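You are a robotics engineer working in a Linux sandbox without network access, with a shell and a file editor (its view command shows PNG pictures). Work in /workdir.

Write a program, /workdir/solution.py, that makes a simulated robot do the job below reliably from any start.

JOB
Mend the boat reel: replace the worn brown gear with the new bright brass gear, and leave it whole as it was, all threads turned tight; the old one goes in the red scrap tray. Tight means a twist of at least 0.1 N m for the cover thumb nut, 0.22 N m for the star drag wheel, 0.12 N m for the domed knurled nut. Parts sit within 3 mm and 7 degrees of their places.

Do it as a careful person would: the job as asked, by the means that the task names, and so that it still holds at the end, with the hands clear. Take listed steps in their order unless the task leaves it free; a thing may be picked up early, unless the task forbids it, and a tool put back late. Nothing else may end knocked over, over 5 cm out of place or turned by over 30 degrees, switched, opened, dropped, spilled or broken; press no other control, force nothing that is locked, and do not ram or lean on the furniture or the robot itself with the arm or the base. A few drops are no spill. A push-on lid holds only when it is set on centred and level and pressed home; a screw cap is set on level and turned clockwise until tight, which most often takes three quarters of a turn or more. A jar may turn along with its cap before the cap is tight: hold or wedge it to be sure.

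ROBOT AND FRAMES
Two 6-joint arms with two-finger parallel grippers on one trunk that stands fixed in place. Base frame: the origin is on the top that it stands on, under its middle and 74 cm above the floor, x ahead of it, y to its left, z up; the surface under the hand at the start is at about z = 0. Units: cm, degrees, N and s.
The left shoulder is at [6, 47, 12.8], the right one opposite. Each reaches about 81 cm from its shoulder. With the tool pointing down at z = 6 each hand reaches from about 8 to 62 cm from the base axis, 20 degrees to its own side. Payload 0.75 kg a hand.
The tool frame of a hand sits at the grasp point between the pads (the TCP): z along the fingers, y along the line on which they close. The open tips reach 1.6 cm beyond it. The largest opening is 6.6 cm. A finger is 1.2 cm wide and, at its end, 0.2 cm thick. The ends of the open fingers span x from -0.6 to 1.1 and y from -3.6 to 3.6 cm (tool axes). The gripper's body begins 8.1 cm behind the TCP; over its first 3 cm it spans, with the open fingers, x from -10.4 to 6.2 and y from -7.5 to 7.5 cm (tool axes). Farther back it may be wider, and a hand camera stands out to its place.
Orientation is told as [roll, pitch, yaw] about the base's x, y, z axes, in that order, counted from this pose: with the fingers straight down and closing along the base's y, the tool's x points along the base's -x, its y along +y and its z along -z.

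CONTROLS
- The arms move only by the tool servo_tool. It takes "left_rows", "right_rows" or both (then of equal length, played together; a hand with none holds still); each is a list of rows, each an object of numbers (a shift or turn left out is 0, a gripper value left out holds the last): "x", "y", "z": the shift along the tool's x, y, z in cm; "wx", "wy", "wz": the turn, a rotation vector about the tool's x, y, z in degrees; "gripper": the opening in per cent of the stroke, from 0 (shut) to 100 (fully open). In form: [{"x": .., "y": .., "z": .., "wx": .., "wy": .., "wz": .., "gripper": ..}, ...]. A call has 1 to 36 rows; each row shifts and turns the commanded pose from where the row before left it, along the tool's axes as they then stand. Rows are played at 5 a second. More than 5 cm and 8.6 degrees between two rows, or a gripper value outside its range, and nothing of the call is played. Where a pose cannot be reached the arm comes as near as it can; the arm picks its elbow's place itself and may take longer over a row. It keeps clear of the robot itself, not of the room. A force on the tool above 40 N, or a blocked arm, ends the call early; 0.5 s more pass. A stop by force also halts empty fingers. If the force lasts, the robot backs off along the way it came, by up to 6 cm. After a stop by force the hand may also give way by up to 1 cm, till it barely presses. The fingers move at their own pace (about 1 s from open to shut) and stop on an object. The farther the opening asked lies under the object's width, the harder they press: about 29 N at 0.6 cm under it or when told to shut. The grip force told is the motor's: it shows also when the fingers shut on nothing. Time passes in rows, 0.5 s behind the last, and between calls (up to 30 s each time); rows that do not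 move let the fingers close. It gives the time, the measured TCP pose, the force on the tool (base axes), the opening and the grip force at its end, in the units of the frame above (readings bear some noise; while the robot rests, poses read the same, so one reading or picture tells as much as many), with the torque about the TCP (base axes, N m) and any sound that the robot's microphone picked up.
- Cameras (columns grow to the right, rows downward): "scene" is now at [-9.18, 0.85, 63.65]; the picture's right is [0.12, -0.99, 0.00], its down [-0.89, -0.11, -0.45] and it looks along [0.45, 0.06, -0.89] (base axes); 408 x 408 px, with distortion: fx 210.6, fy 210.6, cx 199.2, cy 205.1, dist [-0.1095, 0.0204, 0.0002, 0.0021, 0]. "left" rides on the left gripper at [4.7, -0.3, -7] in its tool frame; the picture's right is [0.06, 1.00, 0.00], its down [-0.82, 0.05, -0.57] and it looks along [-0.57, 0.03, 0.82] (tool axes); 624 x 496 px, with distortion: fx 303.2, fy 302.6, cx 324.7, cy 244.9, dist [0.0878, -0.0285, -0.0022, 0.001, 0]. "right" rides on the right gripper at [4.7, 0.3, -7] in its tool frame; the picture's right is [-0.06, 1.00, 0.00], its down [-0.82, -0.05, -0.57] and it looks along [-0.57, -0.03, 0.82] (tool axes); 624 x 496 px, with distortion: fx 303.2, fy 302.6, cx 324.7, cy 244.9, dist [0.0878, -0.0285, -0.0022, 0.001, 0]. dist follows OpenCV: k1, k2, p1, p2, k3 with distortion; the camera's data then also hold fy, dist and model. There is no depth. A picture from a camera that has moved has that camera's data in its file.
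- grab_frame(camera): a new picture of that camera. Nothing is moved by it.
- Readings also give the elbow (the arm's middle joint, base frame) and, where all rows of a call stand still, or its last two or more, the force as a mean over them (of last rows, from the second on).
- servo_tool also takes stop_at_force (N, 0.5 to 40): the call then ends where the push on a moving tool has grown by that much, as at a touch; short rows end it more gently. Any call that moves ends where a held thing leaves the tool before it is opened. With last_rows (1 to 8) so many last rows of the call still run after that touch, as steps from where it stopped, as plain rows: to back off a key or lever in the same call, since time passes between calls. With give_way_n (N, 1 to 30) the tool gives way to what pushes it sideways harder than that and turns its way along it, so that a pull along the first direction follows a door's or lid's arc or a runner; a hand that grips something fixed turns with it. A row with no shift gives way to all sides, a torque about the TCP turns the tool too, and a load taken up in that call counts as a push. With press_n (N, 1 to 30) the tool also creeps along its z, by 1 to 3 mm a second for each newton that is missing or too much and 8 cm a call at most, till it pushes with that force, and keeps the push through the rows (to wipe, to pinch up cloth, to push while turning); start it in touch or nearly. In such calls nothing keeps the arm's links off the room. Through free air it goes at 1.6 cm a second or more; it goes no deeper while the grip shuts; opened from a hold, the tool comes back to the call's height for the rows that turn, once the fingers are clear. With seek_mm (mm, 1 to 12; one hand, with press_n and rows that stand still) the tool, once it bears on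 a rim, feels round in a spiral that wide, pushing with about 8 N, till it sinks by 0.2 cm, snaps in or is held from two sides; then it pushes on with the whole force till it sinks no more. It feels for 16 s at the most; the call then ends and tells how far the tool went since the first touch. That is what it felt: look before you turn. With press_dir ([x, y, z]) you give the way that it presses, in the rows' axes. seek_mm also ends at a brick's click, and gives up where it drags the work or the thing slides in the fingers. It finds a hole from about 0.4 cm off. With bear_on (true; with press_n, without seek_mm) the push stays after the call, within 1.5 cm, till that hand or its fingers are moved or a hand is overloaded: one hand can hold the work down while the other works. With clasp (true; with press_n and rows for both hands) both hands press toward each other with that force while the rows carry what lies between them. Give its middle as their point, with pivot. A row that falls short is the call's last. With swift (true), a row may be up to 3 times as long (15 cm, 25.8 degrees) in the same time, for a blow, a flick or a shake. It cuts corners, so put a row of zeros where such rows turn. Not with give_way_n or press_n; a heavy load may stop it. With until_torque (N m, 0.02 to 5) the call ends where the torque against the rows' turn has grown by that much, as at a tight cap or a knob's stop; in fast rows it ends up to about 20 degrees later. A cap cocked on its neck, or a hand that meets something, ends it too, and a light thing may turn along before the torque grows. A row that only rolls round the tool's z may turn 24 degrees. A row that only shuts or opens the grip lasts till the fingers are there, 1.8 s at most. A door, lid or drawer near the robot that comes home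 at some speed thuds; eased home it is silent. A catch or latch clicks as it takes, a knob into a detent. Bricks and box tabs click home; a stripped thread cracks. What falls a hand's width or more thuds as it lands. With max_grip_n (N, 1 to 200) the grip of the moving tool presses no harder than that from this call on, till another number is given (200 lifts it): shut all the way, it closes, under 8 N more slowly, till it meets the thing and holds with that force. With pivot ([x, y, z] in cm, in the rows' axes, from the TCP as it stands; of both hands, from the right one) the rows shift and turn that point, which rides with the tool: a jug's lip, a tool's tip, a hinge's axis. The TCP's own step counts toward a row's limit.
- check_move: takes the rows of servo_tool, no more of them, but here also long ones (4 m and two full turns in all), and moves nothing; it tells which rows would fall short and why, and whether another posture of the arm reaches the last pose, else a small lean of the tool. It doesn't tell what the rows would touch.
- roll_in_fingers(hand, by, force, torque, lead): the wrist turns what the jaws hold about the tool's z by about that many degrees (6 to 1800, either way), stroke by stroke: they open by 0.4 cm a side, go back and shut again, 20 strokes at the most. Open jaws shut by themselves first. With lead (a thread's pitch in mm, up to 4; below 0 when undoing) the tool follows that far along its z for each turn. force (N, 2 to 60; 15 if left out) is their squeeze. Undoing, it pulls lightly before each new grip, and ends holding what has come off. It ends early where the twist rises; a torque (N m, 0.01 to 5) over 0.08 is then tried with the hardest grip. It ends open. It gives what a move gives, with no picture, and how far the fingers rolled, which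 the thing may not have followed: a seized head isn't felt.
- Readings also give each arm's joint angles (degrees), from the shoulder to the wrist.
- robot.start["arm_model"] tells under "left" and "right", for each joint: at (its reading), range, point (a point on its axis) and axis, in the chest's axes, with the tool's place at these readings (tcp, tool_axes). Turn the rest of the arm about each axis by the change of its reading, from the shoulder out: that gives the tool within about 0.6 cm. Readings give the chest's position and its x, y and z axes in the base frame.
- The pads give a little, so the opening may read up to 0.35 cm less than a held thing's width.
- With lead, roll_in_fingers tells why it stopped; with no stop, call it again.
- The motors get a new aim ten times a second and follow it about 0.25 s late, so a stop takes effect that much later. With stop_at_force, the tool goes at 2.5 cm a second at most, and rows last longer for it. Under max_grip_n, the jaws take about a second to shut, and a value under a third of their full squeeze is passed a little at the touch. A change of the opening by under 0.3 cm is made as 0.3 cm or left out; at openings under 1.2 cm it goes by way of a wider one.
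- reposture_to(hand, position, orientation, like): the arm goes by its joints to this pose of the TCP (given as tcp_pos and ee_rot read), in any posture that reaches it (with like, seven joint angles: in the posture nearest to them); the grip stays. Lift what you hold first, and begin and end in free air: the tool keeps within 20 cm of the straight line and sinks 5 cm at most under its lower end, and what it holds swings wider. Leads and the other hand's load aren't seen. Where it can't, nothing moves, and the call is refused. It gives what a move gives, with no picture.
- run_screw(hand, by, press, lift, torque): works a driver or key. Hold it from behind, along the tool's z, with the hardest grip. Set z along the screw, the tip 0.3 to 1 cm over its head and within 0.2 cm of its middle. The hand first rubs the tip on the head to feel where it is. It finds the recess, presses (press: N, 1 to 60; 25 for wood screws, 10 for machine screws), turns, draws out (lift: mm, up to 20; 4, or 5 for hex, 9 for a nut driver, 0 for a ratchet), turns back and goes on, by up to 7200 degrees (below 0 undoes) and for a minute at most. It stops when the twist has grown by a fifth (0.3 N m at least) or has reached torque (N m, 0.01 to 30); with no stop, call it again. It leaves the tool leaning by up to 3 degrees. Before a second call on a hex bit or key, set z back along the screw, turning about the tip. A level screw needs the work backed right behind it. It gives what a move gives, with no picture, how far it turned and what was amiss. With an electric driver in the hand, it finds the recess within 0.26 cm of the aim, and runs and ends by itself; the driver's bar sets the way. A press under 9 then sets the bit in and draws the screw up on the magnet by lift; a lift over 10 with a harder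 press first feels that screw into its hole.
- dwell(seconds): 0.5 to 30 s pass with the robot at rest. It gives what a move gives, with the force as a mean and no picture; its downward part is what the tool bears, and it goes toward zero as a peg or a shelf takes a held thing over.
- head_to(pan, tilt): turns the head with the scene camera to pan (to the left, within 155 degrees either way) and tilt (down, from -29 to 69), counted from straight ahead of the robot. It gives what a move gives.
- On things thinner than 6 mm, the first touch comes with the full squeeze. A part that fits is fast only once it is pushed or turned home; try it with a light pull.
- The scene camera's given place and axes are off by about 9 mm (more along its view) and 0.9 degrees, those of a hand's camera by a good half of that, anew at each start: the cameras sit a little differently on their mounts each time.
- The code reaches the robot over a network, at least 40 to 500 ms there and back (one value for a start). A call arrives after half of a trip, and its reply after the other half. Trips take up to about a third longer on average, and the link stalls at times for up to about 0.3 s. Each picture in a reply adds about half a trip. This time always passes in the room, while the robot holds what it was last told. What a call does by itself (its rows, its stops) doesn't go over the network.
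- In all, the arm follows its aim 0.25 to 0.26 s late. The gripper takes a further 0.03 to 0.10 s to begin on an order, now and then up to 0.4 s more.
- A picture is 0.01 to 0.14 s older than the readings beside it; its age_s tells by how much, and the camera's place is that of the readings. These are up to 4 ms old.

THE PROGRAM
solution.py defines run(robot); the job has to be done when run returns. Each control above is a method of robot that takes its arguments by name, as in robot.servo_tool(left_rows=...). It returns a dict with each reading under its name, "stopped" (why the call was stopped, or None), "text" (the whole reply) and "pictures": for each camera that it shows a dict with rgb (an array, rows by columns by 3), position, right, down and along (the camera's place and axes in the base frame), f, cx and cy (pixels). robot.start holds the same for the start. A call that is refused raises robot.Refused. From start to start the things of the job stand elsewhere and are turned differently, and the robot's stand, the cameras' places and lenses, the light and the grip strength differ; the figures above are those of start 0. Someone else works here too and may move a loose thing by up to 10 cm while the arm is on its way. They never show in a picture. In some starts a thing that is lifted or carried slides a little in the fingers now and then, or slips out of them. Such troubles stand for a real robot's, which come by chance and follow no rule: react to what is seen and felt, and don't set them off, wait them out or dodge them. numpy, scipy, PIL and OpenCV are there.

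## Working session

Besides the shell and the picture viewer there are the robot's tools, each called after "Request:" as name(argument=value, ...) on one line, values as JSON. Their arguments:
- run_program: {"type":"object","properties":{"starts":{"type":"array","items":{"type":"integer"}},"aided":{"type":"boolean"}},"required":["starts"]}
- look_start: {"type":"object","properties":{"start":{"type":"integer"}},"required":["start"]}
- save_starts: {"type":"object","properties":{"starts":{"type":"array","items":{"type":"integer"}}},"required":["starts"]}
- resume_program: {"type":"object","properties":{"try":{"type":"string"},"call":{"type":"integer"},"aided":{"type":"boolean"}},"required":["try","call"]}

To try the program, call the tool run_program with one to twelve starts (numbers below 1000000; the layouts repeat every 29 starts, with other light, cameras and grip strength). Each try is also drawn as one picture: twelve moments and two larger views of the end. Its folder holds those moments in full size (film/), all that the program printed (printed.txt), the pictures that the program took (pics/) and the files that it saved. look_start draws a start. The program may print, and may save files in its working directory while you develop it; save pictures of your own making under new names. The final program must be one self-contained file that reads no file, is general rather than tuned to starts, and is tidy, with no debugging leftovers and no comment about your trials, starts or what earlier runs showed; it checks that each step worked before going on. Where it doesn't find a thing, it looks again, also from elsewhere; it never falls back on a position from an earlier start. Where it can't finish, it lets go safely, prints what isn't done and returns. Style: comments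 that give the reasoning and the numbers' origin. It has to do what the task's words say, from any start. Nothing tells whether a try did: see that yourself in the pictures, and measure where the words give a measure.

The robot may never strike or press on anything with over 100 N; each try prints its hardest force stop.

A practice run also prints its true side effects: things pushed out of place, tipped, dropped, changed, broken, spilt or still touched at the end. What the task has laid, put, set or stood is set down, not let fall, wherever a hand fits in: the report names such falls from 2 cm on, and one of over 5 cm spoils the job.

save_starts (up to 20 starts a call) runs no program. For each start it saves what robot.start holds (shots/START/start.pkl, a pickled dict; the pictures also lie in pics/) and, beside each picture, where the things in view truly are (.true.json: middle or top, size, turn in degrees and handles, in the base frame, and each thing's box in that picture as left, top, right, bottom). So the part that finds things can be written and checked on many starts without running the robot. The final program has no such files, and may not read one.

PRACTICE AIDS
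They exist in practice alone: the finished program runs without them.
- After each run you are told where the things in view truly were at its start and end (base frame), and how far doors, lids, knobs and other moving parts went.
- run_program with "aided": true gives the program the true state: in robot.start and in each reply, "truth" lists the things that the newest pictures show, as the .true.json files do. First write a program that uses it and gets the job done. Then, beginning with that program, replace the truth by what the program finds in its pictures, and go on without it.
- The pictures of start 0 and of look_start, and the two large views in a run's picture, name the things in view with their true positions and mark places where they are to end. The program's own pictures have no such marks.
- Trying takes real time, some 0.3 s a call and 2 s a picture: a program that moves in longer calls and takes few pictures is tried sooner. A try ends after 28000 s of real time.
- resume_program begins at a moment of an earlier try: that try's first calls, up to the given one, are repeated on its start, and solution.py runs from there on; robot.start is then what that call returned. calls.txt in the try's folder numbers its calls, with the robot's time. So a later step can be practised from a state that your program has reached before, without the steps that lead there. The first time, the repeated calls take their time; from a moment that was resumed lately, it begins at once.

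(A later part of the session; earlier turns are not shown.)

```bash
cd /workdir && cat src/c_vision.py src/d_models.py
```

```text
# ----------------------------------------------------------------------------
# Seeing: outlines of simple solids are fitted to the edges in a picture
# ----------------------------------------------------------------------------

# Limits of redness and yellowness (see View), wide enough for the cameras' colour casts.
NEUTRAL = (-0.08, 0.08, -0.1, 0.15)
TINTS = {"brass": (-0.02, 0.24, 0.18, 1), "brown": (0.02, 0.24, 0.08, 0.34), "maroon": (0.08, 1, -0.2, 0.15),
         "red": (0.2, 1, -0.2, 0.16), "steel": NEUTRAL, "white": NEUTRAL, "black": NEUTRAL,
         "bench": (-0.2, 0.05, -0.1, 0.17)}
TINTS["teeth"] = TINTS["brass"]
TOOTH = 0.314   # from one tooth of the new gear to the next (module 1)
BORDER = 70     # pixels; the farthest that an outline is slid


def circle(radius, middle=(0, 0), corners=32):
    angles = np.arange(corners) * 2 * np.pi / corners
    return np.c_[np.cos(angles), np.sin(angles)] * radius / np.cos(np.pi / corners) ** 0.5 + middle


def box(x0, x1, y0, y1):
    return np.array([[x0, y0], [x1, y0], [x1, y1], [x0, y1]], float)


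class Solid:
    """A convex body between two level outlines, with sample points along its edges.

    `edges` names those worth looking for: b(ottom), t(op), s(ides). Small letters count
    where the edge is part of the silhouette, capitals also where it is a crease."""

    def __init__(self, stuff, z0, z1, low, high=None, edges="bts", per_side=1, per_upright=3):
        count = len(low)
        a = np.c_[low, np.full(count, z0)]
        b = np.c_[low if high is None else high, np.full(count, z1)]
        next_a, next_b = np.roll(a, -1, 0), np.roll(b, -1, 0)
        sides, up = unit(np.cross(next_a - a + next_b - b, b - a)), np.tile([0, 0, 1.0], (count, 1))
        self.stuff, self.corners = stuff, np.vstack([a, b])
        self.normals = np.vstack([sides, [0, 0, 1], [0, 0, -1]])
        self.reach = np.r_[(sides * a).sum(1), z1, -z0]
        rows = [np.zeros((0, 13))]     # point, direction, the two faces' normals, crease flag
        for key, p, q, one, other, n in (("b", a, next_a, sides, -up, per_side),
                                         ("t", b, next_b, sides, up, per_side),
                                         ("s", a, b, sides, np.roll(sides, 1, 0), per_upright)):
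            if key in edges.lower():
                rows += [np.c_[p + t * (q - p), unit(q - p), one, other, np.full(count, key.upper() in edges)]
                         for t in (np.arange(n) + 0.5) / n]
        self.samples = np.vstack(rows)

    def moved(self, m):
        new = object.__new__(Solid)
        new.stuff, new.corners, new.normals = self.stuff, apply(m, self.corners), self.normals @ m[:3, :3].T
        new.reach = self.reach + new.normals @ m[:3, 3]
        turned = (self.samples[:, :12].reshape(-1, 3) @ m[:3, :3].T).reshape(-1, 12)
        new.samples = np.c_[turned[:, :3] + m[:3, 3], turned[:, 3:], self.samples[:, 12]]
        return new

    def gaps(self, points):
        """About how far the points lie outside the body."""
        return (points @ self.normals.T - self.reach).max(1)

    def entry(self, eye, rays, shrink=0.0):
        """How far along each ray the body begins (infinite for a miss)."""
        slope = rays @ self.normals.T
        at = (self.reach - shrink - self.normals @ eye) / np.where(np.abs(slope) < 1e-9, 1e-9, slope)
        enter, leave = np.where(slope < 0, at, -1e9).max(1), np.where(slope >= 0, at, 1e9).min(1)
        return np.where((enter < leave) & (leave > 0), enter, np.inf)


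def placed(solids, m):
    return [solid.moved(m) for solid in solids]


class View:
    """One picture, with its lens and the channels in which edges are sought."""

    def __init__(self, picture):
        self.focal = np.array([picture["f"], picture.get("fy", picture["f"])])
        self.centre = np.array([picture["cx"], picture["cy"]])
        self.bend = np.array(picture.get("dist", np.zeros(5)), float)
        self.place = pose(picture["position"], nearest_rotation(
            np.c_[picture["right"], picture["down"], picture["along"]]))
        self.screens = []
        self.rgb = cv2.GaussianBlur(np.asarray(picture["rgb"], np.float32), (0, 0), 0.7)
        self.size = np.array(self.rgb.shape[1::-1])
        r, g, b = self.rgb.transpose(2, 0, 1)
        # These two ratios ignore shadows; only the green bench has a negative redness.
        self.redness, self.yellowness = (r - g) / (r + g + 20), (g - b) / (g + b + 20)
        # Scaled so that a slope of 1 a pixel stands clear of the grain in every channel.
        self.channels = np.dstack([2.5 * np.sqrt(g + 10), 0.6 * (r - g), 0.25 * (g - b), 200 * self.redness])
        self.maps = None

    def pixel(self, points):
        depth = np.maximum(points[..., 2], 0.3)
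        x, y = np.clip(points[..., 0] / depth, -1.5, 1.5), np.clip(points[..., 1] / depth, -1.3, 1.3)
        (k1, k2, p1, p2, _), r2 = self.bend, x * x + y * y
        gain = 1 + r2 * (k1 + k2 * r2)
        return self.centre + self.focal * np.stack([x * gain + 2 * p1 * x * y + p2 * (r2 + 2 * x * x),
                                                    y * gain + p1 * (r2 + 2 * y * y) + 2 * p2 * x * y], -1)

    def ray(self, pixels):
        pixels = np.array(pixels, float)
        rays = np.concatenate([(pixels - self.centre) / self.focal, np.ones_like(pixels[..., :1])], -1)
        for _ in range(12):
            rays[..., :2] += (pixels - self.pixel(rays)) / self.focal
        return rays

    def shows(self, pixels, margin=4):
        return ((pixels > margin) & (pixels < self.size - 1 - margin)).all(-1)

    def where(self, points):
        """The pixels of points in the base frame."""
        return self.pixel(apply(inv(self.place), points))

    def sees(self, points, margin=4):
        points = apply(inv(self.place), points)
        hidden = [screen.entry(np.zeros(3), points, -0.1) < 1 for screen in self.screens]
        return self.shows(self.pixel(points), margin) & (points[:, 2] > 1) & ~np.any(hidden, 0)

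    def tinted(self, stuff, pixels):
        red, yellow = (lookup(image, pixels.reshape(-1, 1, 2)) for image in (self.redness, self.yellowness))
        r0, r1, y0, y1 = TINTS[stuff]
        return ((r0 < red) & (red < r1) & (y0 < yellow) & (yellow < y1)).reshape(pixels.shape[:-1])

    def share(self, stuff, points):
        """Which share of these points, as far as they are seen, has that colour."""
        points = points[self.sees(points)]
        return float(self.tinted(stuff, self.where(points)).mean()) if len(points) else np.nan

    def slopes(self, pixels, normals, radius):
        """The channels' slopes across each edge point, at every half pixel within the radius."""
        steps = np.arange(-radius - 1.5, radius + 1.51, 0.5)
        across = pixels[:, None] + steps[:, None] * normals[:, None]
        along = (normals[:, ::-1] * [1, -1])[:, None]
        values = sum(lookup(self.channels, across + k * along) for k in (-1, 0, 1)) / 3
        return steps[2:-2], (values[:, 4:] - values[:, :-4]) / 2

    def ripple(self, pixels, normals, steps, teeth):
        """At the same steps: how strongly the picture swings along the edge, once a tooth."""
        across = pixels[:, None] + steps[:, None] * normals[:, None]
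        wave = sum(np.exp(2j * np.pi * t) * np.cos(np.pi * t / 2) ** 2 * lookup(self.channels, across + t * teeth[:, None])
                   for t in np.arange(-5, 6) / 6)
        return np.linalg.norm(wave[..., :3], axis=2) / 2

    def edge_maps(self):
        """For eight directions, and then for any: is there such an edge within two pixels?"""
        if self.maps is None:
            dy, dx = np.gradient(cv2.GaussianBlur(self.channels, (0, 0), 1.0), axis=(0, 1))
            weight = np.float32([1, 1, 1, 0.3])
            xx, xy, yy = (dx * dx) @ weight, (dx * dy) @ weight, (dy * dy) @ weight
            edges = []
            for angle in np.arange(8) * np.pi / 8:
                c, s = float(np.cos(angle)), float(np.sin(angle))
                along = np.abs(c * c * xx + 2 * c * s * xy + s * s * yy)
                edges.append(np.sqrt(np.abs(xx + yy - along)) - 2 * np.sqrt(along))
            self.maps = [np.pad(cv2.GaussianBlur(cv2.dilate(np.clip(edge / 1.5, 0, 1), np.ones((3, 3))), (0, 0), 1.5), BORDER)
                         for edge in edges + [np.sqrt(xx + yy) - 0.5]]
        return self.maps


def lookup(image, pixels):
    pixels = pixels.astype(np.float32)
    return cv2.remap(image, pixels[..., 0], pixels[..., 1], cv2.INTER_LINEAR, borderMode=cv2.BORDER_REPLICATE)


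def best_peak(steps, strength, merit):
    """Place (to a fraction of a pixel) and height of each row's best local maximum."""
    peaks = np.zeros_like(strength)
    peaks[:, 1:-1] = (strength[:, 1:-1] >= strength[:, :-2]) & (strength[:, 1:-1] > strength[:, 2:])
    best, rows = np.clip((peaks * merit).argmax(1), 1, len(steps) - 2), np.arange(len(strength))
    a, b, c = (strength[rows, best + k] for k in (-1, 0, 1))
    return steps[best] + 0.25 * np.clip((a - c) / (a - 2 * b + c - 1e-6), -1, 1), b * peaks[rows, best]


class Outline:
    """The edge points of some solids that a camera can see; m takes them to its frame.

    `screens` are other solids, in the camera's frame, that may hide them."""

    def __init__(self, view, m, solids, screens):
        self.view = view
        table = np.vstack([solid.samples for solid in solids])
        stuff = np.concatenate([np.full(len(solid.samples), solid.stuff) for solid in solids])
        eye, seen = inv(m)[:3, 3], apply(m, table[:, :3])
        rays = table[:, :3] - eye
        one, other = (table[:, 6:9] * rays).sum(1) < 0, (table[:, 9:12] * rays).sum(1) < 0
        rim = one != other
        use = np.flatnonzero((rim | one & (table[:, 12] > 0)) & view.shows(view.pixel(seen)) & (seen[:, 2] > 1))
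        rays = rays[use]
        out = unit(np.cross(rays, table[use, 3:6]))
        out *= np.sign((out * (table[use, 6:9] + table[use, 9:12])).sum(1))[:, None]
        bodies = list(solids) + placed(screens, inv(m))
        # An edge with the same stuff just beyond it (2.5 pixels out) does not show.
        beside = rays + out * np.linalg.norm(rays, axis=1)[:, None] * 2.5 / view.focal[0]
        hits = np.array([body.entry(eye, beside) for body in bodies])
        backdrop = np.where(np.isfinite(hits.min(0)), np.array([b.stuff for b in bodies])[hits.argmin(0)], "")
        keep = np.min([body.entry(eye, rays, 0.02) for body in bodies], 0) > 1
        keep &= ~rim[use] | (backdrop != stuff[use])
        self.index = use[keep]
        self.points, self.stuff = table[self.index, :3], stuff[self.index]
        self.along = unit(np.cross(rays[keep], out[keep]))

    def drawn(self, m):
        """Pixels and outward normals."""
        pixels = self.view.pixel(apply(m, self.points))
        along = unit(self.view.pixel(apply(m, self.points + 0.01 * self.along)) - pixels)
        return pixels, along[:, ::-1] * [1, -1]

    def teeth(self, m):
        """Which points lie on teeth big enough to show, and a tooth's step in the picture."""
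        step = self.view.pixel(apply(m, self.points + TOOTH * self.along)) - self.view.pixel(apply(m, self.points))
        shown = (self.stuff == "teeth") & (np.linalg.norm(step, axis=1) > 4.5)
        return shown, step[shown]

    def tint(self, m):
        """The share of the outline that has the right colour just inside it."""
        pixels, normals = self.drawn(m)
        right = [self.view.tinted(stuff, (pixels - 2.5 * normals)[self.stuff == stuff])
                 for stuff in set(self.stuff) & set(TINTS)]
        return float(np.concatenate(right).mean()) if right else 0.0

    def matches(self, m, radius):
        """The nearest clear edge to each point, its normal and a weight."""
        pixels, normals = self.drawn(m)
        steps, slopes = self.view.slopes(pixels, normals, radius)
        # The cream stand differs from the bench by hue alone, and a shadow runs beside it.
        strength = np.where((self.stuff == "cream")[:, None], np.maximum(-slopes[..., 3], 0),
                            np.linalg.norm(slopes[..., :3], axis=2))
        shown, teeth = self.teeth(m)
        if shown.any():
            strength[shown] = self.view.ripple(pixels[shown], normals[shown], steps, teeth)
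        merit = np.minimum(strength, 6) * np.exp(-(steps / radius) ** 2)
        shift, height = best_peak(steps, strength, merit)
        return pixels + shift[:, None] * normals, normals, np.clip(height - 0.6, 0, 1)


def slide(view, m, solids, screens, radius):
    """Slide the outline over the picture; gives the pose that fits best and its score."""
    outline = Outline(view, m, solids, screens)
    pixels, normals = outline.drawn(m)
    if len(pixels) < 12:
        return m, 0.0
    radius = min(int(radius), BORDER)
    maps, corners, span = view.edge_maps(), np.round(pixels).astype(int) + BORDER - radius, 2 * radius + 1
    kinds = np.round(np.arctan2(normals[:, 0], -normals[:, 1]) * 8 / np.pi).astype(int) % 8
    kinds[outline.teeth(m)[0]] = 8
    score = sum(maps[k][y:y + span, x:x + span] for (x, y), k in zip(corners, kinds))
    y, x = np.unravel_index(score.argmax(), score.shape)
    before, after = unit(view.ray(pixels.mean(0) + np.array([[0, 0], [x - radius, y - radius]])))
    return pose(axes=rot(np.cross(before, after))) @ m, score.max() / (len(pixels) + 10)


class Fit:
    """Refines the pose m of some solids in the camera's frame, by robust least squares.

    `expected` is the pose known beforehand, `doubt` its spread along and about the solids'
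    own axes (cm, degrees). `quality` is the share of the outline that lies on an edge; where
    glare has whitened the picture, a missing edge counts less. `evidence` also grows with the
    length of the outline, so that a model gains by every hole or hub that it gets right."""

    def __init__(self, view, m, solids, screens, expected, doubt, radii=(7, 5, 3, 2, 2)):
        prior = np.diag(np.r_[doubt[:3], np.radians(doubt[3:])] ** -2.0)
        self.m, self.quality, self.evidence, self.firmness = m, 0.0, 0.0, prior
        for radius in radii:
            self.outline = outline = Outline(view, m, solids, screens)
            if len(outline.points) < 12:
                return
            targets, normals, weight = outline.matches(m, radius)
            for _ in range(4):
                pixels = view.pixel(apply(m, outline.points))
                miss = ((pixels - targets) * normals).sum(1)
                jac = 1e4 * np.stack([((view.pixel(apply(m @ from_six(1e-4 * axis), outline.points)) - pixels)
                                       * normals).sum(1) for axis in np.eye(6)], 1)
                # Neighbouring points share their errors, so each counts a quarter.
                trust = 0.25 * weight / (1 + (miss / (0.35 * radius)) ** 2) ** 2
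                self.firmness = jac.T @ (trust[:, None] * jac) + prior
                pull = jac.T @ (trust * miss) + prior @ to_six(inv(expected) @ m)
                m = m @ from_six(-np.linalg.solve(self.firmness, pull))
        self.good = good = (weight > 0.3) & (np.abs(miss) < 1.2)
        count = len(good) - 0.5 * (~good & (lookup(view.rgb, pixels[None])[0].min(1) > 245)).sum()
        self.m, self.quality, self.evidence = m, good.sum() / count, good.sum() / (count + 25)


# The straight edges of a finger's silhouette, in the tool's frame with y counted from the
# jaw (triangulated from pictures at several openings): ends, and the stretch that is used.
FINGER_EDGES = [((1.94, 2.159, -3.25), (1.0, 0.126, 1.35), np.linspace(0.2, 0.94, 16)),
                ((0.945, -0.053, 1.35), (0.045, -0.053, 1.35), np.linspace(0.2, 0.8, 5)),
                ((0.045, -0.055, 1.35), (-1.98, 0.516, -4.25), np.linspace(0.05, 0.85, 20))]


@lru_cache
def finger_solids(opening):
    """The fingers and their carriers, a little oversize, for what they hide."""
    solids = []
    for side in (1, -1):
        def cut(x0, x1, y0, y1):
            return box(x0, x1, *sorted([side * (opening / 2 + y0), side * (opening / 2 + y1)]))
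        solids += [Solid("black", -4.25, 1.45, cut(-2.2, 2.2, 0.42, 2.7), cut(-0.05, 1.1, -0.12, 0.25), ""),
                   Solid("black", -6.3, -4.15, cut(-2.6, 3.1, 0.45, 4), cut(-2.2, 2.8, 0.45, 4), "")]
    return solids


def finger_outline(view, mount, opening):
    """Points of both fingers' edges in the camera's frame, and their outward normals."""
    points = np.vstack([np.add(a, t[:, None] * np.subtract(b, a)) for a, b, t in FINGER_EDGES])
    along = np.vstack([np.tile(unit(np.subtract(b, a)), (len(t), 1)) for a, b, t in FINGER_EDGES])
    points, mirror = points + [0, opening / 2, 0], np.array([1, -1, 1])
    points, along = np.vstack([points * mirror, points]), np.vstack([along * mirror, -along])
    seen = apply(inv(mount), points)
    along = unit(view.pixel(apply(inv(mount), points + 0.01 * along)) - view.pixel(seen))
    return seen, along[:, ::-1] * [1, -1]


def find_mount(views, openings, mount):
    """The camera's true pose on the hand, from the black fingers at several openings."""
    ticks = np.arange(-1.8, 1.81, 0.2)     # over three times the stated error of the mount
    grid = np.stack(np.meshgrid(ticks, ticks, ticks), -1).reshape(-1, 3)
    for shifts, gap in ((grid, 9), (grid / 5, 3)):
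        score = 0
        for view, opening in zip(views, openings):
            points, normals = finger_outline(view, mount, opening)
            pixels = view.pixel(points - (shifts @ mount[:3, :3])[:, None])
            light = np.log(cv2.GaussianBlur(view.rgb.max(2), (0, 0), gap / 2.5) + 20)
            score += (lookup(light, pixels + gap * normals) - lookup(light, pixels - gap * normals)).sum(1)
        mount = pose(shifts[score.argmax()]) @ mount
    for radius in (8, 4, 3):
        found = []
        for view, opening in zip(views, openings):
            points, normals = finger_outline(view, mount, opening)
            pixels = view.pixel(points)
            steps, slopes = view.slopes(pixels, normals, radius)
            rise = slopes[..., 0] * lookup(view.channels[..., 0], pixels[:, None] + steps[:, None] * normals[:, None])
            shift, height = best_peak(steps, rise, rise)
            found.append((pixels + shift[:, None] * normals, normals, (height > 15) & view.shows(pixels, 6)))

        def misses(x):     # the camera's pose, then the error of each opening (0.5 mm or so)
            parts = [((view.pixel(finger_outline(view, mount @ from_six(x[:6]), opening + slack)[0]) - targets)
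                      * normals).sum(1)[usable]
                     for view, opening, slack, (targets, normals, usable) in zip(views, openings, x[6:], found)]
            return np.concatenate(parts + [np.repeat(x[6:], 40) * 4])

        best = least_squares(misses, np.zeros(6 + len(views)), loss="cauchy", f_scale=radius / 5)
        mount = mount @ from_six(best.x[:6])
    return mount, float(np.mean(np.abs(best.fun) < 1))


# ----------------------------------------------------------------------------
# The reel and its parts. All sizes were measured in close-up pictures.
# The reel's frame lies on the bench under the shaft, with y toward the studs;
# a part's frame lies at its foot, on the axis of its hole.
# ----------------------------------------------------------------------------

STUDS = [(2.1, 4.13), (-2.1, 4.13)]
SPOOL = (0, 2.51)
SHAFT_TOP, STUD_TOP = 15.6, 11.5
PITCH = 0.1     # of all the threads


def drum(stuff, z0, z1, radius, top=None, at=(0, 0), edges="bts", corners=32, **options):
    return Solid(stuff, z0, z1, circle(radius, at, corners), circle(top or radius, at, corners), edges, **options)


def ring(z, radius, at=(0, 0), edges="T"):
    """The rim of a hole or washer, on a top ("T") or an underside ("B")."""
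    return drum("ring", z - 0.01, z, radius, at=at, edges=edges, corners=int(8 + 16 * radius))


def cover_plan(inset):
    points = np.vstack([circle(2.37 - inset, corners=96)] + [circle(0.78 - inset, at) for at in STUDS])
    hull = cv2.convexHull(points.astype(np.float32))[:, 0].astype(float)
    hull = np.vstack([hull, hull[:1]])
    way = np.r_[0, np.cumsum(np.linalg.norm(np.diff(hull, axis=0), axis=1))]
    marks = np.arange(80) * way[-1] / 80
    return np.c_[np.interp(marks, way, hull[:, 0]), np.interp(marks, way, hull[:, 1])]


FRAME = [Solid("cream", 0, 1.15, box(-6.22, 9.29, -4.34, 9.36), edges="bt", per_side=20),
         Solid("cream", 1.15, 8.2, box(5.5, 8.41, 0.92, 4.1), edges="ts", per_side=6, per_upright=6),
         drum("steel", 1.15, 7.94, 4.85, at=SPOOL, edges="", corners=16),
         drum("maroon", 7.94, 8.4, 4.94, at=SPOOL, edges="bt", corners=96),
         drum("brass", 8.4, 13.9, 0.5, edges="ts", corners=20, per_upright=12),
         drum("steel", 13.9, 15.3, 0.31, edges="s", corners=20, per_upright=5)]
FRAME += [drum("steel", 10.7, 11.4, 0.25, at=at, edges="s", corners=12) for at in STUDS]

DOME = [drum("brass", -0.05, 1.25, 1.02, edges="Bts", per_upright=5), drum("brass", 1.25, 1.5, 1.02, 0.6, edges="ts"),
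        ring(-0.05, 0.42, edges="B")]
NUT = [drum("steel", 0.27, 1.37, 1.01, edges="BTs"), ring(1.37, 0.29),
       drum("hub", 0, 0.27, 0.51, edges="B", corners=20), ring(0, 0.27, edges="B")]
SLEEVE = [drum("white", 0, 2.4, 0.9, edges="BTs", per_upright=6), ring(2.4, 0.54), ring(0, 0.54, edges="B")]
HANDLE = [Solid("steel", 0.3, 0.48, box(-0.6, 0.6, -5.82, 5.82), edges="bt", per_side=24),
          drum("steel", 0, 0.57, 0.91, edges="bT"), ring(0.57, 0.33)]
HANDLE += [drum("black", *sizes, at=(0, y), edges=edges, corners=20) for y in (5.13, -5.13)
           for sizes, edges in (((1.06, 2.86, 0.77, 1.04), "bts"), ((2.86, 3.3, 1.04, 0.86), "ts"))]
STAR = [Solid("brass", 0.11, 0.86, np.array([[0.7, -0.58], [2.91, -0.29], [2.91, 0.29], [0.7, 0.58]]),
              edges="bt", per_side=6).moved(upright(yaw=72 * k - 90)) for k in range(5)]
STAR += [drum("brass", 0, 1.04, 1.15, edges="bT"), ring(1.04, 0.67)]
COVER = [Solid("maroon", 0, 2.0, cover_plan(0), per_side=2), Solid("maroon", 2.0, 2.2, cover_plan(0.25), edges="t"),
         drum("steel", 2.2, 2.92, 1.43, edges="T"), ring(2.92, 0.97)] + [ring(2.2, 0.32, at) for at in STUDS]
WORN_GEAR = [drum("brown", 0, 0.97, 1.8, edges="Bt", corners=48), ring(0.99, 1.5),
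             drum("hub", 0.97, 1.44, 1.02, edges="T"), ring(1.44, 0.54), ring(0, 0.54, edges="B")]
NEW_GEAR = [drum("teeth", 0, 1.0, 1.84, edges="T", corners=36), drum("hub", 1.0, 1.48, 0.99, edges="T"), ring(1.48, 0.57),
            drum("teeth", 0, 0.01, 1.78, edges="B", corners=36), ring(0, 0.57, edges="B")]


class Part:
    """A loose part: its shape, its seat on the reel, and how it is held.

    `grips` are poses of the hand in the part's frame, `width` is what the jaws read on it,
    `period` the turn after which it looks the same (0 if it is round). A threaded part has
    a `thread` length, and has to be turned `tight` (N m)."""

    def __init__(self, name, solids, seat, grips, width, period=0, thread=0.0, tight=0.0):
        self.name, self.solids, self.seat, self.width = name, solids, pose(seat), width
        self.period, self.thread, self.tight = period, thread, tight
        self.keyed = period >= 180      # it has to go back turned as it was
        self.grips = [upright(yaw=yaw) @ grip for yaw in np.arange(0, 360, period or 15) for grip in grips]
        self.opening = min(STROKE, 1.15 * width + 0.9)
        self.pin_top = STUD_TOP if solids in (NUT, COVER) else SHAFT_TOP
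        self.points = np.vstack([points for solid in solids for points in (solid.corners, solid.samples[:, :3])])
        self.middle = (self.points.min(0) + self.points.max(0)) / 2
        self.radius = np.linalg.norm((self.points - self.middle)[:, :2], axis=1).max()
        self.turns, self.undone = 360 * thread / PITCH, 0.0     # degrees from the seat: to the thread's end, and now
        # Tumbling does not leave the long handle on end; sleeve and star are alike both ways up.
        self.leans = [0, 90, 180][:1 if solids is HANDLE else 2 if solids in (SLEEVE, STAR) else 3]
        self.tumbled = False
        self.is_at("reel", self.seat)

    def attitudes(self, step):
        """The ways it may lie, at headings that many degrees apart."""
        return [upright(yaw=yaw) @ pose(axes=rot([-np.radians(lean), 0, 0])) for lean in (self.leans if self.tumbled else [0])
                for yaw in np.arange(0, 360 if lean == 90 else self.period or 1, step if lean == 90 else 12)]

    @property
    def skew(self):
        """How far the fingers that hold it are pitched off its axis."""
        return np.degrees(np.arctan2(self.pose[0, 2], -self.pose[2, 2]))

    def is_at(self, where, m):
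        """Its pose is kept in the frame of the "reel" or the "hand"; in the base frame when it
        is on the "bench", and when it is "lost" (then it tells where it was last)."""
        self.where, self.pose = where, m


def reel_parts():
    """From the top down. The fingertips reach 1.6 cm beyond the TCP: each grip leaves them
    just clear of the part below. The star is taken by the tips of two arms."""
    def at(*place, yaw=0):
        return [hand_down(place, yaw)]
    return [Part("domed nut", DOME, (0, 0, 14.5), at(0, 0, 1.9), 1.96, thread=0.6, tight=0.12),
            Part("handle", HANDLE, (0, 0, 13.9), at(0, -0.2, 1.6, yaw=-90), 1.72, 180),
            Part("star drag wheel", STAR, (0, 0, 12.7), at(0, -0.5, 1.6, yaw=90), 5.46, 72, 0.4, 0.22),
            Part("spacer sleeve", SLEEVE, (0, 0, 10.3), at(0, 0, 3.0), 1.68),
            Part("far thumb nut", NUT, (*STUDS[0], 10.6), at(0, 0, 1.85), 1.85, thread=0.6, tight=0.1),
            Part("near thumb nut", NUT, (*STUDS[1], 10.6), at(0, 0, 1.85), 1.85, thread=0.6, tight=0.1),
            Part("cover", COVER, (0, 0, 8.4), at(0, 0.6, 2.3, yaw=-90) + at(0, 1.25, 2.3, yaw=90), 4.96, 360),
            Part("worn gear", WORN_GEAR, (0, 0, 8.8), at(0, 0, 1.8), 3.7),
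            Part("new gear", NEW_GEAR, (0, 0, 8.8), at(0, 0, 1.8), 3.7)]
```

```bash
cd /workdir && cat src/e_eye.py src/f_bench.py
```

```text
class Hand(Arm):
    """An arm with its camera."""

    def __init__(self, robot, side):
        super().__init__(robot, side)
        self.mount = None       # the camera's pose on the hand
        self.reel = None        # the reel's pose, as this arm's readings have it
        self.sightings = []

    def look(self):
        view = View(self.robot.grab_frame(camera=self.side)["pictures"][self.side])
        if self.mount is None:
            self.mount = inv(self.pose) @ view.place
        view.place = self.pose @ self.mount
        view.screens = placed(finger_solids(self.width), inv(self.mount))
        return view

    def holds(self, part):
        return abs(self.width - part.width) < 0.4

    def reach_down(self, part, goal, *tolerances):
        """Lower the open fingers round the part; they may meet the ground just short of the goal."""
        if not self.creep(goal, 0.4):
            short = -apply(inv(goal), self.pose[:3, 3])[2]
            if short > 0.45:
                raise Trouble(f"the fingers do not get down round the {part.name}")
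            goal = backed(goal, short)
        self.settle(goal, *tolerances)

    def close_on(self, part):
        self.relax()
        for _ in range(3):      # a call ends early when the part shifts into the grip
            if not self.play([self.aim] * 3, 0):
                break
        if not self.holds(part):
            raise Trouble(f"the fingers did not get hold of the {part.name}")

    def calibrate_camera(self):
        views, openings = [], []
        for opening in (1.6, 3.2, 4.8, STROKE):
            self.grip(opening)
            views.append(self.look())
            openings.append(self.width)
        self.mount, quality = find_mount(views, openings, self.mount)
        return quality

    def calibrate_joints(self, reel):
        """Joint offsets (and the reel's place) that explain all sightings of the level reel."""
        def misses(x):
            parts = [x[:6] / np.radians(1.5)]
            for joints, m, firmness in self.sightings:
                miss = to_six(inv(upright([x[6], x[7], 0], x[8])) @ self.forward(joints + x[:6]) @ self.mount @ m)
                # What offsets cannot explain (play, sag) comes to 0.7 mm and 0.15 degrees.
                spread = np.linalg.inv(firmness) + np.diag(np.r_[[0.07] * 3, np.radians([0.15] * 3)] ** 2)
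                parts.append(np.linalg.solve(np.linalg.cholesky(spread), miss))
            return np.concatenate(parts)
        x = least_squares(misses, np.r_[self.offsets, reel[:2, 3], yaw_of(reel)], loss="soft_l1", f_scale=2).x
        self.offsets = x[:6]
        return upright([x[6], x[7], 0], x[8])


# ----------------------------------------------------------------------------
# The bench: what lies where, and where there is room
# ----------------------------------------------------------------------------

CELL = 0.5
CELLS = np.stack(np.meshgrid(np.arange(-12, 52, CELL), np.arange(-52, 52, CELL), [0.0], indexing="ij"), -1)[:, :, 0]


def cell_of(points):
    index = np.round((np.asarray(points)[..., :2] - CELLS[0, 0, :2]) / CELL).astype(int)
    return tuple(np.clip(index, 0, np.array(CELLS.shape[:2]) - 1).T)


def spacing(points, place):
    return np.linalg.norm((np.asarray(points) - place)[..., :2], axis=-1)


def disc(radius):
    return cv2.getStructuringElement(cv2.MORPH_ELLIPSE, (2 * int(radius / CELL) + 1,) * 2)


class Overview:
    """A map of the bench from one picture of the scene camera."""

    def __init__(self, view):
        self.view = view
        pixels = view.where(CELLS)
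        red, yellow, light = (cv2.GaussianBlur(lookup(image, pixels), (0, 0), 0.6)
                              for image in (view.redness, view.yellowness, view.rgb[..., 1]))
        # The bench is the least red third of what lies in front of the robot.
        near = (spacing(CELLS, (15, 0, 0)) < 25) & (light > 0.6 * np.median(light))
        bench = near & (red < np.percentile(red[near], 35))
        light = light / np.median(light[bench])
        self.bare = ((np.abs(red - np.median(red[bench])) < 0.028) & (np.abs(yellow - np.median(yellow[bench])) < 0.04)
                     & (light > 0.55) & view.shows(pixels))
        # The leaflets and the other reel's board are white; what lies on them is not ours.
        white = ~self.bare & (red < 0.08) & (yellow < 0.13) & (light > 0.7)
        white = cv2.morphologyEx(white.astype(np.uint8), cv2.MORPH_OPEN, disc(0.5))
        self.foreign = cv2.morphologyEx(cv2.morphologyEx(white, cv2.MORPH_CLOSE, disc(5)), cv2.MORPH_OPEN, disc(4)) > 0

    def red_patches(self, height):
        """Middle and sides of every sizeable red patch, taken to lie at that height."""
        red = self.view.tinted("red", self.view.where(CELLS + [0, 0, height])).astype(np.uint8)
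        red = cv2.morphologyEx(red, cv2.MORPH_CLOSE, disc(1))
        for contour in cv2.findContours(red, cv2.RETR_EXTERNAL, cv2.CHAIN_APPROX_NONE)[0]:
            (y, x), sides, _ = cv2.minAreaRect(contour)
            if min(sides) * CELL > 4:
                yield CELLS[0, 0] + [x * CELL, y * CELL, 0], np.sort(sides) * CELL, cv2.contourArea(contour) * CELL ** 2

    def reel(self, solids):
        """The reel's pose: its outline is tried at every heading on every red patch."""
        view, tries = self.view, []
        for middle, _, _ in self.red_patches(8.4):
            for yaw in range(0, 360, 15):
                guess = upright(middle, yaw) @ pose((-SPOOL[0], -SPOOL[1], 0))
                tries.append(slide_level(view, guess, solids, (*SPOOL, 8.4), 3))
        guesses = [inv(view.place) @ guess for guess, _ in sorted(tries, key=lambda t: -t[1])[:4]]
        fits = [Fit(view, m, solids, [], m, np.array([2, 2, 0.5, 0.5, 0.5, 10])) for m in guesses]
        best = max(fits, key=lambda fit: fit.quality, default=None)
        if best and best.quality > 0.55:
            m = view.place @ best.m
            return upright(m[:3, 3] * [1, 1, 0], yaw_of(m))
        return None

    def tray(self):
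        """The middle of the scrap tray's floor: a full red rectangle of 10 by 12 cm."""
        for middle, sides, area in self.red_patches(1.5):
            if np.abs(sides - [10, 12]).max() < 1.6 and area > 0.87 * sides.prod():
                return middle + [0, 0, 0.4]
        return None


def slide_level(view, guess, solids, middle, radius):
    """Like slide, for a pose in the base frame that keeps its height and attitude; radius in cm."""
    m = inv(view.place) @ guess
    found, score = slide(view, m, solids, view.screens, 2 + radius * view.focal[0] / max(apply(m, middle)[2], 1))
    eye, before = view.place[:3, 3], apply(guess, middle)
    ray = apply(view.place @ found, middle) - eye
    return pose(eye + ray * (before[2] - eye[2]) / min(ray[2], -1e-3) - before) @ guess, score


def resting(part, place, attitude):
    """The part's pose when it lies in that attitude with its middle over the place."""
    middle = apply(attitude, part.middle)
    return pose(np.subtract(place, [middle[0], middle[1], apply(attitude, part.points)[:, 2].min()])) @ attitude


def floor_under(view, part, m, ledges):
    """The height of what a part lies on; one view of the part itself hardly shows it.

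    The colour round it does: the yellow board is 8 mm thick, the red tray's floor 4 mm. A
    fallen part may also lie on one of the ledges (solids)."""
    middle, eye = apply(m, part.middle), view.place[:3, 3]
    low_eye = eye - [0, 0, middle[2] - apply(m, part.points)[:, 2].min()]
    for ledge in sorted(ledges, key=lambda ledge: -ledge.corners[:, 2].max()):
        top = ledge.corners[:, 2].max()
        if ledge.gaps((low_eye + (middle - eye) * (top - low_eye[2]) / (middle - eye)[2])[None])[0] < 0.05:
            return top, False
    around = np.c_[circle(part.radius + 0.6, middle[:2]), np.full(32, 0.4)]
    yellow, red = (view.share(stuff, around) for stuff in ("brass", "red"))
    return 0.8 * (yellow > 0.5) + 0.4 * (red > 0.5), 0.1 < yellow < 0.9


def locate(view, part, radius, ledges):
    """The best fit to a loose part near its last pose. It may have been turned, it may have
    tumbled, and on the edge of something it may lean."""
    def slid(guess, within):
        return slide_level(view, guess, part.solids, part.middle, within)

    def fit(guess, *doubt):
        m = inv(view.place) @ slid(guess, 1)[0]
        return Fit(view, m, part.solids, view.screens, m, np.array(doubt), (7, 5, 4, 3, 2, 2))

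    def lying(rough):
        floor, on_edge = floor_under(view, part, rough, ledges if part.tumbled else [])
        eye, middle = view.place[:3, 3], apply(rough, part.middle)
        middle += (eye - middle) * (floor - apply(rough, part.points)[:, 2].min()) / (eye - middle)[2]
        level = resting(part, [*middle[:2], floor], settled(rough))
        up = np.abs(level[2, :3])       # in the part's own axes
        return fit(level, *(1 - 0.8 * up), *(1 + 14 * up)), level, on_edge

    rough = slid(part.pose, radius)[0]
    flat, level, on_edge = first = lying(rough)
    if part.tumbled or flat.quality < 0.6:
        place = [*apply(part.pose, part.middle)[:2], apply(part.pose, part.points)[:, 2].min()]
        tries = sorted((slid(resting(part, place, attitude), radius) for attitude in part.attitudes(15)), key=lambda t: -t[1])
        others = [lying(guess) for lean in part.leans for guess in [g for g, _ in tries if abs(lean_of(g) - lean) < 1][:4]]
        flat, level, on_edge = max([first] + others, key=lambda t: t[0].evidence + 0.02 * (t is first))
    if flat.quality > 0.6 and not on_edge:
        return flat
    middle = pose(apply(level, part.middle))
    tilts = [middle @ pose((0, 0, 0.55 * side), rot(0.3 * np.r_[axis, 0])) @ inv(middle) @ level
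             for axis in circle(1, corners=6) for side in [1 if apply(level, part.points)[:, 2].min() < 0.6 else -0.4]]
    leaning = [fit(guess, 1, 1, 0.4, 10, 10, 15) for guess in [rough] + tilts]
    return max([flat] + [f for f in leaning if f.quality > 0.55], key=lambda f: f.quality + 0.08 * (f is flat))


def sightings_of(part, view, tiles, allowed):
    """Poses near these points at which the view seems to show the part, the likeliest first;
    `allowed` marks cells."""
    tiles = tiles[(cv2.dilate(allowed.astype(np.uint8), disc(2))[cell_of(tiles)] > 0) & view.sees(tiles + [0, 0, 1], 10)]
    if not len(tiles):
        return []
    busy = cv2.dilate(np.max(view.edge_maps(), 0), np.ones((25, 25)))
    tiles = tiles[lookup(busy, view.where(tiles)[None] + BORDER)[0] > 0.5]
    tries = [slide_level(view, resting(part, tile, attitude), part.solids, part.middle, 2)
             for tile in tiles for attitude in part.attitudes(40)]
    found = []
    for guess, score in sorted(tries, key=lambda t: -t[1]):
        m, middle = inv(view.place) @ guess, apply(guess, part.middle)
        if score > 0.3 and allowed[cell_of(middle)] and view.sees(middle[None])[0]:
            tint = Outline(view, m, part.solids, view.screens).tint(m)
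            if tint > 0.4:
                fit = Fit(view, m, part.solids, view.screens, m, np.array([0.5, 0.5, 0.5, 8, 8, 8]), (4, 3, 2))
                found.append(((score + fit.quality) / 2 * min(1, tint + 0.2), guess))
        if len(found) == 60:
            break
    return sorted(found, key=lambda t: -t[0])
```

```bash
cd /workdir && sed -n 1,330p src/g_job.py
```

```text
# ----------------------------------------------------------------------------
# The job
# ----------------------------------------------------------------------------

SWEEP = 160.0       # a stroke takes the wrist from this angle to its opposite
PITCH_LIMIT = 45    # pitched farther, the hand's bracket would meet the bench
# Rail, camera, bracket and wrist, as the other hand's camera shows them. Each is drawn out
# backward, so that it also covers the hand's way in.
HAND_SOLIDS = [Solid("black", back, front, box(*sides), edges="") for back, front, sides in (
    (-17, -7, (-2.8, 2.5, -7.5, 7.5)), (-16, -7, (0, 6.2, -1.2, 1.2)), (-21, -10, (-10.8, 0, -2.8, 2.8)), (-31, -10, (-4, 4, -4, 4)))]


def crowding(hand_pose, opening, things):
    """How much the parts of the hand lack of 2 cm of room; things are balls: x, y, z, radius."""
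    at = apply(inv(hand_pose), things[:, :3])
    return sum(max(2 - (solid.gaps(at) - things[:, 3]).min(), 0) ** 3 for solid in finger_solids(opening) + HAND_SOLIDS)


def pitched(grip, degrees):
    """Swung about the line through the pads, which hold a part 1.2 cm beyond the TCP."""
    return backed(grip @ pose((0, 0, 1.2), rot([0, np.radians(degrees), 0])), 1.2)


def clear_of(ground, grip):
    """Raised until the corners of the fingertips are off the ground."""
    return raised(grip, max(0, ground - apply(grip, [(-0.6, 0, 1.6), (1.0, 0, 1.5)])[:, 2].min()))


class Job:
    def __init__(self, robot):
        self.robot = robot
        self.hands = [Hand(robot, "left"), Hand(robot, "right")]
        self.hand = None
        self.parts = reel_parts()
        *self.stack, self.worn, self.new = self.parts
        self.new.is_at("lost", None)
        self.reel = self.overview = self.tray = None
        self.scene_error = pose()
        self.false_leads, self.failed_grips = [], []

    # ---- getting one's bearings

    def reel_solids(self, without=None):
        return FRAME + [solid for part in self.parts if part.where == "reel" and part is not without
                        for solid in placed(part.solids, part.pose)]

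    def stand_aside(self, hand):
        """Out of the other arm's way and the scene camera's view, and above the leaflets."""
        goal = hand_down((28, 40 * hand.sign, 32))
        if spacing(hand.pose[:3, 3], goal[:3, 3]) > 3:
            hand.travel(goal)

    def survey(self, pan=0, tilt=65):
        for hand in self.hands:
            self.stand_aside(hand)
        self.robot.head_to(pan=pan, tilt=tilt)
        view = View(self.robot.grab_frame(camera="scene")["pictures"]["scene"])
        view.place = self.scene_error @ view.place
        self.overview = Overview(view)
        return self.overview

    def surveys(self):
        for pan, tilt in ((0, 65), (20, 55), (-20, 55)):
            yield self.survey(pan, tilt)

    def find_reel(self):
        for overview in self.surveys():
            self.reel = overview.reel(self.reel_solids())
            if self.reel is not None:
                break
        else:
            raise Trouble("the reel is not to be seen")
        self.hands.sort(key=lambda hand: spacing(hand.shoulder, self.reel[:3, 3]) - 2.5 * hand.sign)
        self.use(self.hands[0])
        self.scene_error = self.hand.reel @ inv(self.reel)
        self.reel = self.hand.reel
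        overview.view.place = self.scene_error @ overview.view.place
        self.overview = Overview(overview.view)

    def use(self, hand):
        for other in self.hands:
            if other is not hand:
                self.stand_aside(other)
        self.hand = hand
        if hand.reel is None:
            self.calibrate(hand)

    def calibrate(self, hand):
        """The readings are degrees off, so each arm first studies its fingers and the reel."""
        reel = self.reel
        inward = unit((hand.shoulder - reel[:3, 3]) * [1, 1, 0])

        def go(back, height, wrist):
            hand.move(hand.down_at(reel[:3, 3] + back * inward + [0, 0, height], wrist * hand.sign))

        for wrist in (0, -90, 90):
            go(22, 24, wrist)
            quality = hand.calibrate_camera()
            log('cam', hand.side, quality, d6(hand.mount))  #D
            if quality > 0.7:
                break
        for back, height, wrist in ((16, 20.5, 0), (7, 23, 50), (0, 21, -60), (12, 20, -25), (0, 21, -15), (3, 21, 100)):
            go(back, height, wrist)
            view = hand.look()
            m, solids = inv(view.place) @ reel, self.reel_solids()
            fit = Fit(view, slide(view, m, solids, view.screens, 60)[0], solids, view.screens, m, np.array([2, 2, 2, 4, 4, 4]))
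            if fit.quality > 0.55:
                hand.sightings.append((hand.joints, fit.m, fit.firmness))
                reel = hand.calibrate_joints(reel)
            log('calib', view.name, round(fit.quality, 2), d6(inv(m @ pose([0,0,14])) @ fit.m @ pose([0,0,14])), np.degrees(hand.offsets), d6(reel)[[0,1,5]])  #D
            if len(hand.sightings) == 5:
                break
        if len(hand.sightings) < 3:
            raise Trouble(f"the {hand.side} camera does not make out the reel")
        if hand is not self.hands[0]:       # the second arm takes over the first one's frame
            hand.frame, reel = self.reel @ inv(reel), self.reel
        hand.reel = reel

    # ---- close looks

    def look(self):
        """A picture from the hand at work; it also tells how a held part lies in the fingers."""
        hand = self.hand
        view = hand.look()
        for part in self.parts:
            if part.where == "hand":
                if not hand.holds(part):
                    raise Trouble(f"the {part.name} has slipped")
                m, doubt = inv(hand.mount) @ part.pose, np.array([0.25, 0.25, 0.2, 3, 3, 3])
                fit = Fit(view, m, part.solids, view.screens, m, doubt)
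                if fit.quality < 0.65:
                    starts = [slide(view, pose((0, 0, depth)) @ m, part.solids, view.screens, 30)[0] for depth in (0, 0.3, 0.6)]
                    fit = max([fit] + [Fit(view, start, part.solids, view.screens, start, 2 * doubt) for start in starts],
                              key=lambda f: f.quality + 0.08 * (f is fit))
                log('inhand', view.name, part.name, round(fit.quality, 2), d6(inv(m) @ fit.m))  #D
                if fit.quality > 0.3:
                    part.pose = hand.mount @ fit.m
                view.screens += placed(part.solids, fit.m)
        return view

    def see_reel(self):
        """Renew the reel's pose: what is left of the arm's errors changes with its posture."""
        view, solids = self.look(), self.reel_solids()
        m = inv(view.place) @ self.hand.reel
        fit = Fit(view, slide(view, m, solids, view.screens, 8)[0], solids, view.screens, m, np.array([0.2, 0.2, 0.2, 0.5, 0.5, 0.5]))
        log('reel', view.name, round(fit.quality, 2), d6(inv(m @ pose([0,0,14])) @ fit.m @ pose([0,0,14])))  #D
        if fit.quality > 0.55:
            self.hand.reel = view.place @ fit.m
        return view

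    def see_on_pin(self, part, view):
        """Is the part on its pin? If so, its pose there is renewed."""
        reel = inv(view.place) @ self.hand.reel
        screens = view.screens + placed(self.reel_solids(part), reel)
        turns = np.arange(-part.period / 2, part.period / 2, 6) if 0 < part.period < 360 else [0]
        guesses = [reel @ part.seat @ upright((0, 0, z), yaw) for z in (0, 0.4, 0.8, 1.4) for yaw in turns]
        guesses.sort(key=lambda m: -slide(view, m, part.solids, screens, 2)[1])
        fits = [Fit(view, m, part.solids, screens, m, np.array([0.04, 0.04, 0.4, 3, 3, 10])) for m in guesses[:4]]
        fit = max(fits, key=lambda f: f.quality)
        log('onpin', view.name, part.name, round(fit.quality, 2), d6(inv(reel @ part.seat) @ fit.m), truth(self, part))  #D
        if fit.quality > 0.5:
            part.is_at("reel", inv(reel) @ fit.m)
        return fit.quality > 0.5

    def see_on_bench(self, part, radius):
        """Is the part within that many cm of where it is thought to be? If so, its pose is renewed."""
        view, ledges = self.look(), placed(self.reel_solids(), self.hand.reel)
        view.screens += placed(ledges, inv(view.place))
        fit = locate(view, part, radius, ledges)
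        found = view.place @ fit.m
        log('onbench', view.name, part.name, round(fit.quality, 2), apply(found, part.middle), 'lean', round(lean_of(found)), truth(self, part))  #D
        unmoved = spacing(found[:3, 3], part.pose[:3, 3]) < 0.6 and not part.tumbled    # then a faint outline will do
        if fit.quality < (0.33 if unmoved else 0.5) or fit.outline.tint(fit.m) < (0.4 if fit.quality > 0.65 else 0.6):
            return False
        part.pose = found
        return True

    def search(self, part):
        """Look for a lost part: on its pin, round where it was last, then all over the bench."""
        allowed = (~self.overview.foreign | (spacing(CELLS, self.reel[:3, 3]) < 15)) & (self.room_from_parts() > 0.6)
        for place in self.false_leads:
            allowed &= spacing(CELLS, place) > 1.5
        tiles = CELLS[::6, ::6].reshape(-1, 3) + [0, 0, 0.4]
        for solid in placed(self.reel_solids(), self.reel):
            tops = np.c_[tiles[:, :2], np.full(len(tiles), solid.corners[:, 2].max())]
            tiles = np.where((solid.gaps(tops) < 0.05)[:, None], np.maximum(tiles, tops), tiles)

        def views():
            if part.pose is not None:
                last = part.pose[:3, 3]
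                for wrist in (0, 120, -120):
                    self.hand.grip(STROKE)
                    self.hand.travel(self.hand.down_at([*last[:2] * max(1, 15 / spacing(last, 0)), TRAVEL], wrist))
                    view = self.look()
                    if spacing(last, self.reel[:3, 3]) < 8 and self.see_on_pin(part, view):
                        return
                    yield view
            for overview in self.surveys():
                yield overview.view
            for hand in self.hands:
                self.use(hand)
                for x in (4, 18, 32):
                    hand.travel(hand_down((x, 20 * hand.sign, 26)))
                    yield self.look()

        leads = []
        for view in views():
            view.screens += placed(self.reel_solids(), inv(view.place) @ self.reel)
            found = sightings_of(part, view, tiles, allowed)[:1]
            log('search', part.name, getattr(view, 'name', 'scene'), [(round(float(s), 2), m[:3, 3], round(lean_of(m))) for s, m in found], truth(self, part))  #D
            leads = sorted(leads + found, key=lambda lead: -lead[0])
            if leads and leads[0][0] > 0.62:
                break
        if part.where == "lost" and leads:
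            part.is_at("bench", leads[0][1])
        if part.where == "lost":
            raise Trouble(f"the {part.name} is nowhere to be seen")

    # ---- choosing places and grips

    def room_from_parts(self):
        points = [point for p in self.parts if p.where == "bench" for point in apply(p.pose, p.points[::6])]
        return np.min([spacing(CELLS, point) for point in points + [0]], 0)

    def free_spot(self, part, hands):
        """Bare bench that these hands reach, with room for the part, the fingers and the hand."""
        room = cv2.distanceTransform(self.overview.bare.astype(np.uint8), cv2.DIST_L2, 5) * CELL
        room = np.minimum(room, self.room_from_parts() - 0.7)
        # The hand's body sweeps 10.4 cm round its axis, 9.7 cm above the fingertips; the leaflet
        # stands behind the reel. A pitched hand takes all the room that it can get.
        shaft, wanted = self.reel[:3, 3], 1.3 if abs(part.skew) < 25 else 6
        tall = np.vstack([apply(self.reel, solid.corners[::4]) for solid in self.reel_solids()])
        margins = [room - max(part.radius, 2.6), spacing(CELLS, 0) - 13, shaft[0] + 7 - CELLS[..., 0], np.full(room.shape, wanted)]
        margins += [spacing(CELLS, point) - 10.4 for point in tall[tall[:, 2] > 9.7]]
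        for hand in hands:
            margins += [spacing(CELLS, hand.shoulder) - 17, (56.5 - spacing(CELLS, hand.shoulder)) * wanted / 1.3]
        merit = np.min(margins, 0) - 0.01 * spacing(CELLS, shaft) - 0.05 * room
        log('spot', part.name, CELLS.reshape(-1, 3)[merit.argmax()], np.min(margins, 0).ravel()[merit.argmax()])  #D
        return CELLS.reshape(-1, 3)[merit.argmax()]

    def obstacles(self, part, place):
        """What stands round a part at that place, as balls: the head's post, the arms' feet, the
        reel, the other parts, and whatever else covers the bench (a board, the tray, a leaflet)."""
        balls = [(0, 0, z, 3) for z in range(0, 45, 3)] + [(*point, 0.5, 0.5) for point in circle(4.8)]
        balls += [(*hand.shoulder[:2], z, 9) for hand in self.hands for z in (0, 6, 12)]
        points = [apply(self.reel, np.vstack([solid.corners, solid.samples[:, :3]])[::3]) for solid in self.reel_solids()]
        points += [apply(p.pose, p.points[::5]) for p in self.parts if p.where == "bench" and p is not part]
        away, covered = spacing(CELLS, place), ~self.overview.bare
        foreign = self.overview.foreign & (spacing(CELLS, self.reel[:3, 3]) > 15) & (away < 28)
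        points += [CELLS[covered & (away > part.radius + 1) & (away < 6)] + [0, 0, 0.5],
                   CELLS[covered & (away > 7) & (away < 18)][::7] + [0, 0, 1.5]]
        points = np.vstack(points + [CELLS[foreign][::11] + [0, 0, z] for z in (6, 14)])
        return np.vstack([balls, np.c_[points, np.full(len(points), 0.3)]])

    def easiest(self, options, part, things):
        """Of (cost, hand poses) the first pose of the option that is in reach and least crowded."""
        hand, best, choice = self.hand, np.inf, None
        for cost, goals in sorted(options, key=lambda option: option[0]):
            for goal in goals:
                wrist = (abs(hand.wrist_at(goal)) + 180 - lean_of(goal)) / SWEEP
                if cost < best:
                    cost += wrist ** 2 + 100 * (wrist > 1) + crowding(goal, part.opening, things)
            if cost < best:
                cost += 100 * sum(not hand.reaches(backed(goal, by)) for goal in goals for by in (0, 4))
            if cost < best:
                best, choice = cost, goals[0]
        log('easiest', round(best, 1), round(180 - lean_of(choice)), round(hand.wrist_at(choice)))  #D
        return choice

    def best_grip(self, part):
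        """Along the part's axis if that can be; else pitched, so as to stand it up in few goes."""
        hand, lying, middle = self.hand, part.pose, apply(part.pose, part.middle)
        if abs(wrap(lean_of(lying), 90)) < 7:
            lying = pose(middle) @ settled(lying) @ pose(-part.middle)
        ground, options = apply(lying, part.points)[:, 2].min(), []
        for grip in part.grips:
            wrist = part.keyed * abs(hand.wrist_at(hand.reel @ part.seat @ grip)) / SWEEP
            for skew in range(-180, 180, 15):
                goal = pitched(lying @ grip, skew)
                lean, goes = 180 - lean_of(goal), (skew != 0) + np.ceil((abs(skew) - PITCH_LIMIT) / 90)
                if lean < PITCH_LIMIT + 1 and abs(goal[2, 1]) < (0.5 if skew == 0 else 0.25):
                    options.append((wrist ** 2 + 100 * (wrist > 1) + 4 * goes + lean / 60, [clear_of(ground, goal)]))
        if not options:
            raise Trouble(f"the {part.name} lies so that it cannot be gripped")
        options = [(cost + 10 * sum(np.linalg.norm(rotvec(inv(failed) @ goals[0])) < 0.4 for failed in self.failed_grips), goals)
                   for cost, goals in options]
        return self.easiest(options, part, self.obstacles(part, middle))

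    def best_release(self, part, spot):
        """Where the hand sets its part down as near to upright as it can. If that is on its
        side, there has to be room for the grip that then stands it up."""
        hand, options = self.hand, []
        left_over = 90 * np.sign(part.skew) * np.ceil((abs(part.skew) - PITCH_LIMIT - 10) / 90)
        for wrist in range(-120, 121, 15):
            level = hand.down_at(spot + [0, 0, 2], wrist)
            lying = resting(part, spot, settled(pitched(level, part.skew - left_over) @ part.pose))
            later = [pitched(level, -PITCH_LIMIT * np.sign(left_over))] if left_over else []
            options.append((0, [clear_of(spot[2], lying @ inv(part.pose))] + later))
        return self.easiest(options, part, self.obstacles(part, spot))

    def grip_on_reel(self, part, wrist=0.0):
        """The grip on a part that sits on its pin, with the wrist as near to that angle as it can be."""
        hand = self.hand
        level = hand.reel @ upright([*part.seat[:2, 3], part.pose[2, 3]], yaw_of(part.pose))
        if not part.period:
            return hand.down_at((level @ part.grips[0])[:3, 3], wrist)
        return min((level @ grip for grip in part.grips),
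                   key=lambda goal: abs(hand.wrist_at(goal) - wrist) + 360 * (abs(hand.wrist_at(goal)) > SWEEP + 4))

    def hands_for(self, place, height):
        return [hand for hand in self.hands if hand.reaches(hand.down_at([*place[:2], height], 0))]

    # ---- at the bench

    def pick_up(self, part):
        hand = self.hand
        hand.grip(STROKE)
        goal = self.best_grip(part)
        hand.travel(hand_down(goal[:3, 3] + [0, 0, 7], yaw_of(goal)))
        for radius in (3, 1.5, 1.5, 1.5):
            if not self.see_on_bench(part, radius):
                self.false_leads.append(apply(part.pose, part.middle))
                part.is_at("lost", part.pose)
                raise Trouble(f"the {part.name} is not where it was")
            goal, before = self.best_grip(part), goal
            if radius < 3 and np.abs(to_six(inv(before) @ goal)).max() < 0.4:
                break
            if abs(hand.wrist_at(goal) - hand.wrist_at(before)) > 30 or lean_of(inv(before) @ goal) > 30:
                hand.travel(backed(goal, 3.6))
```

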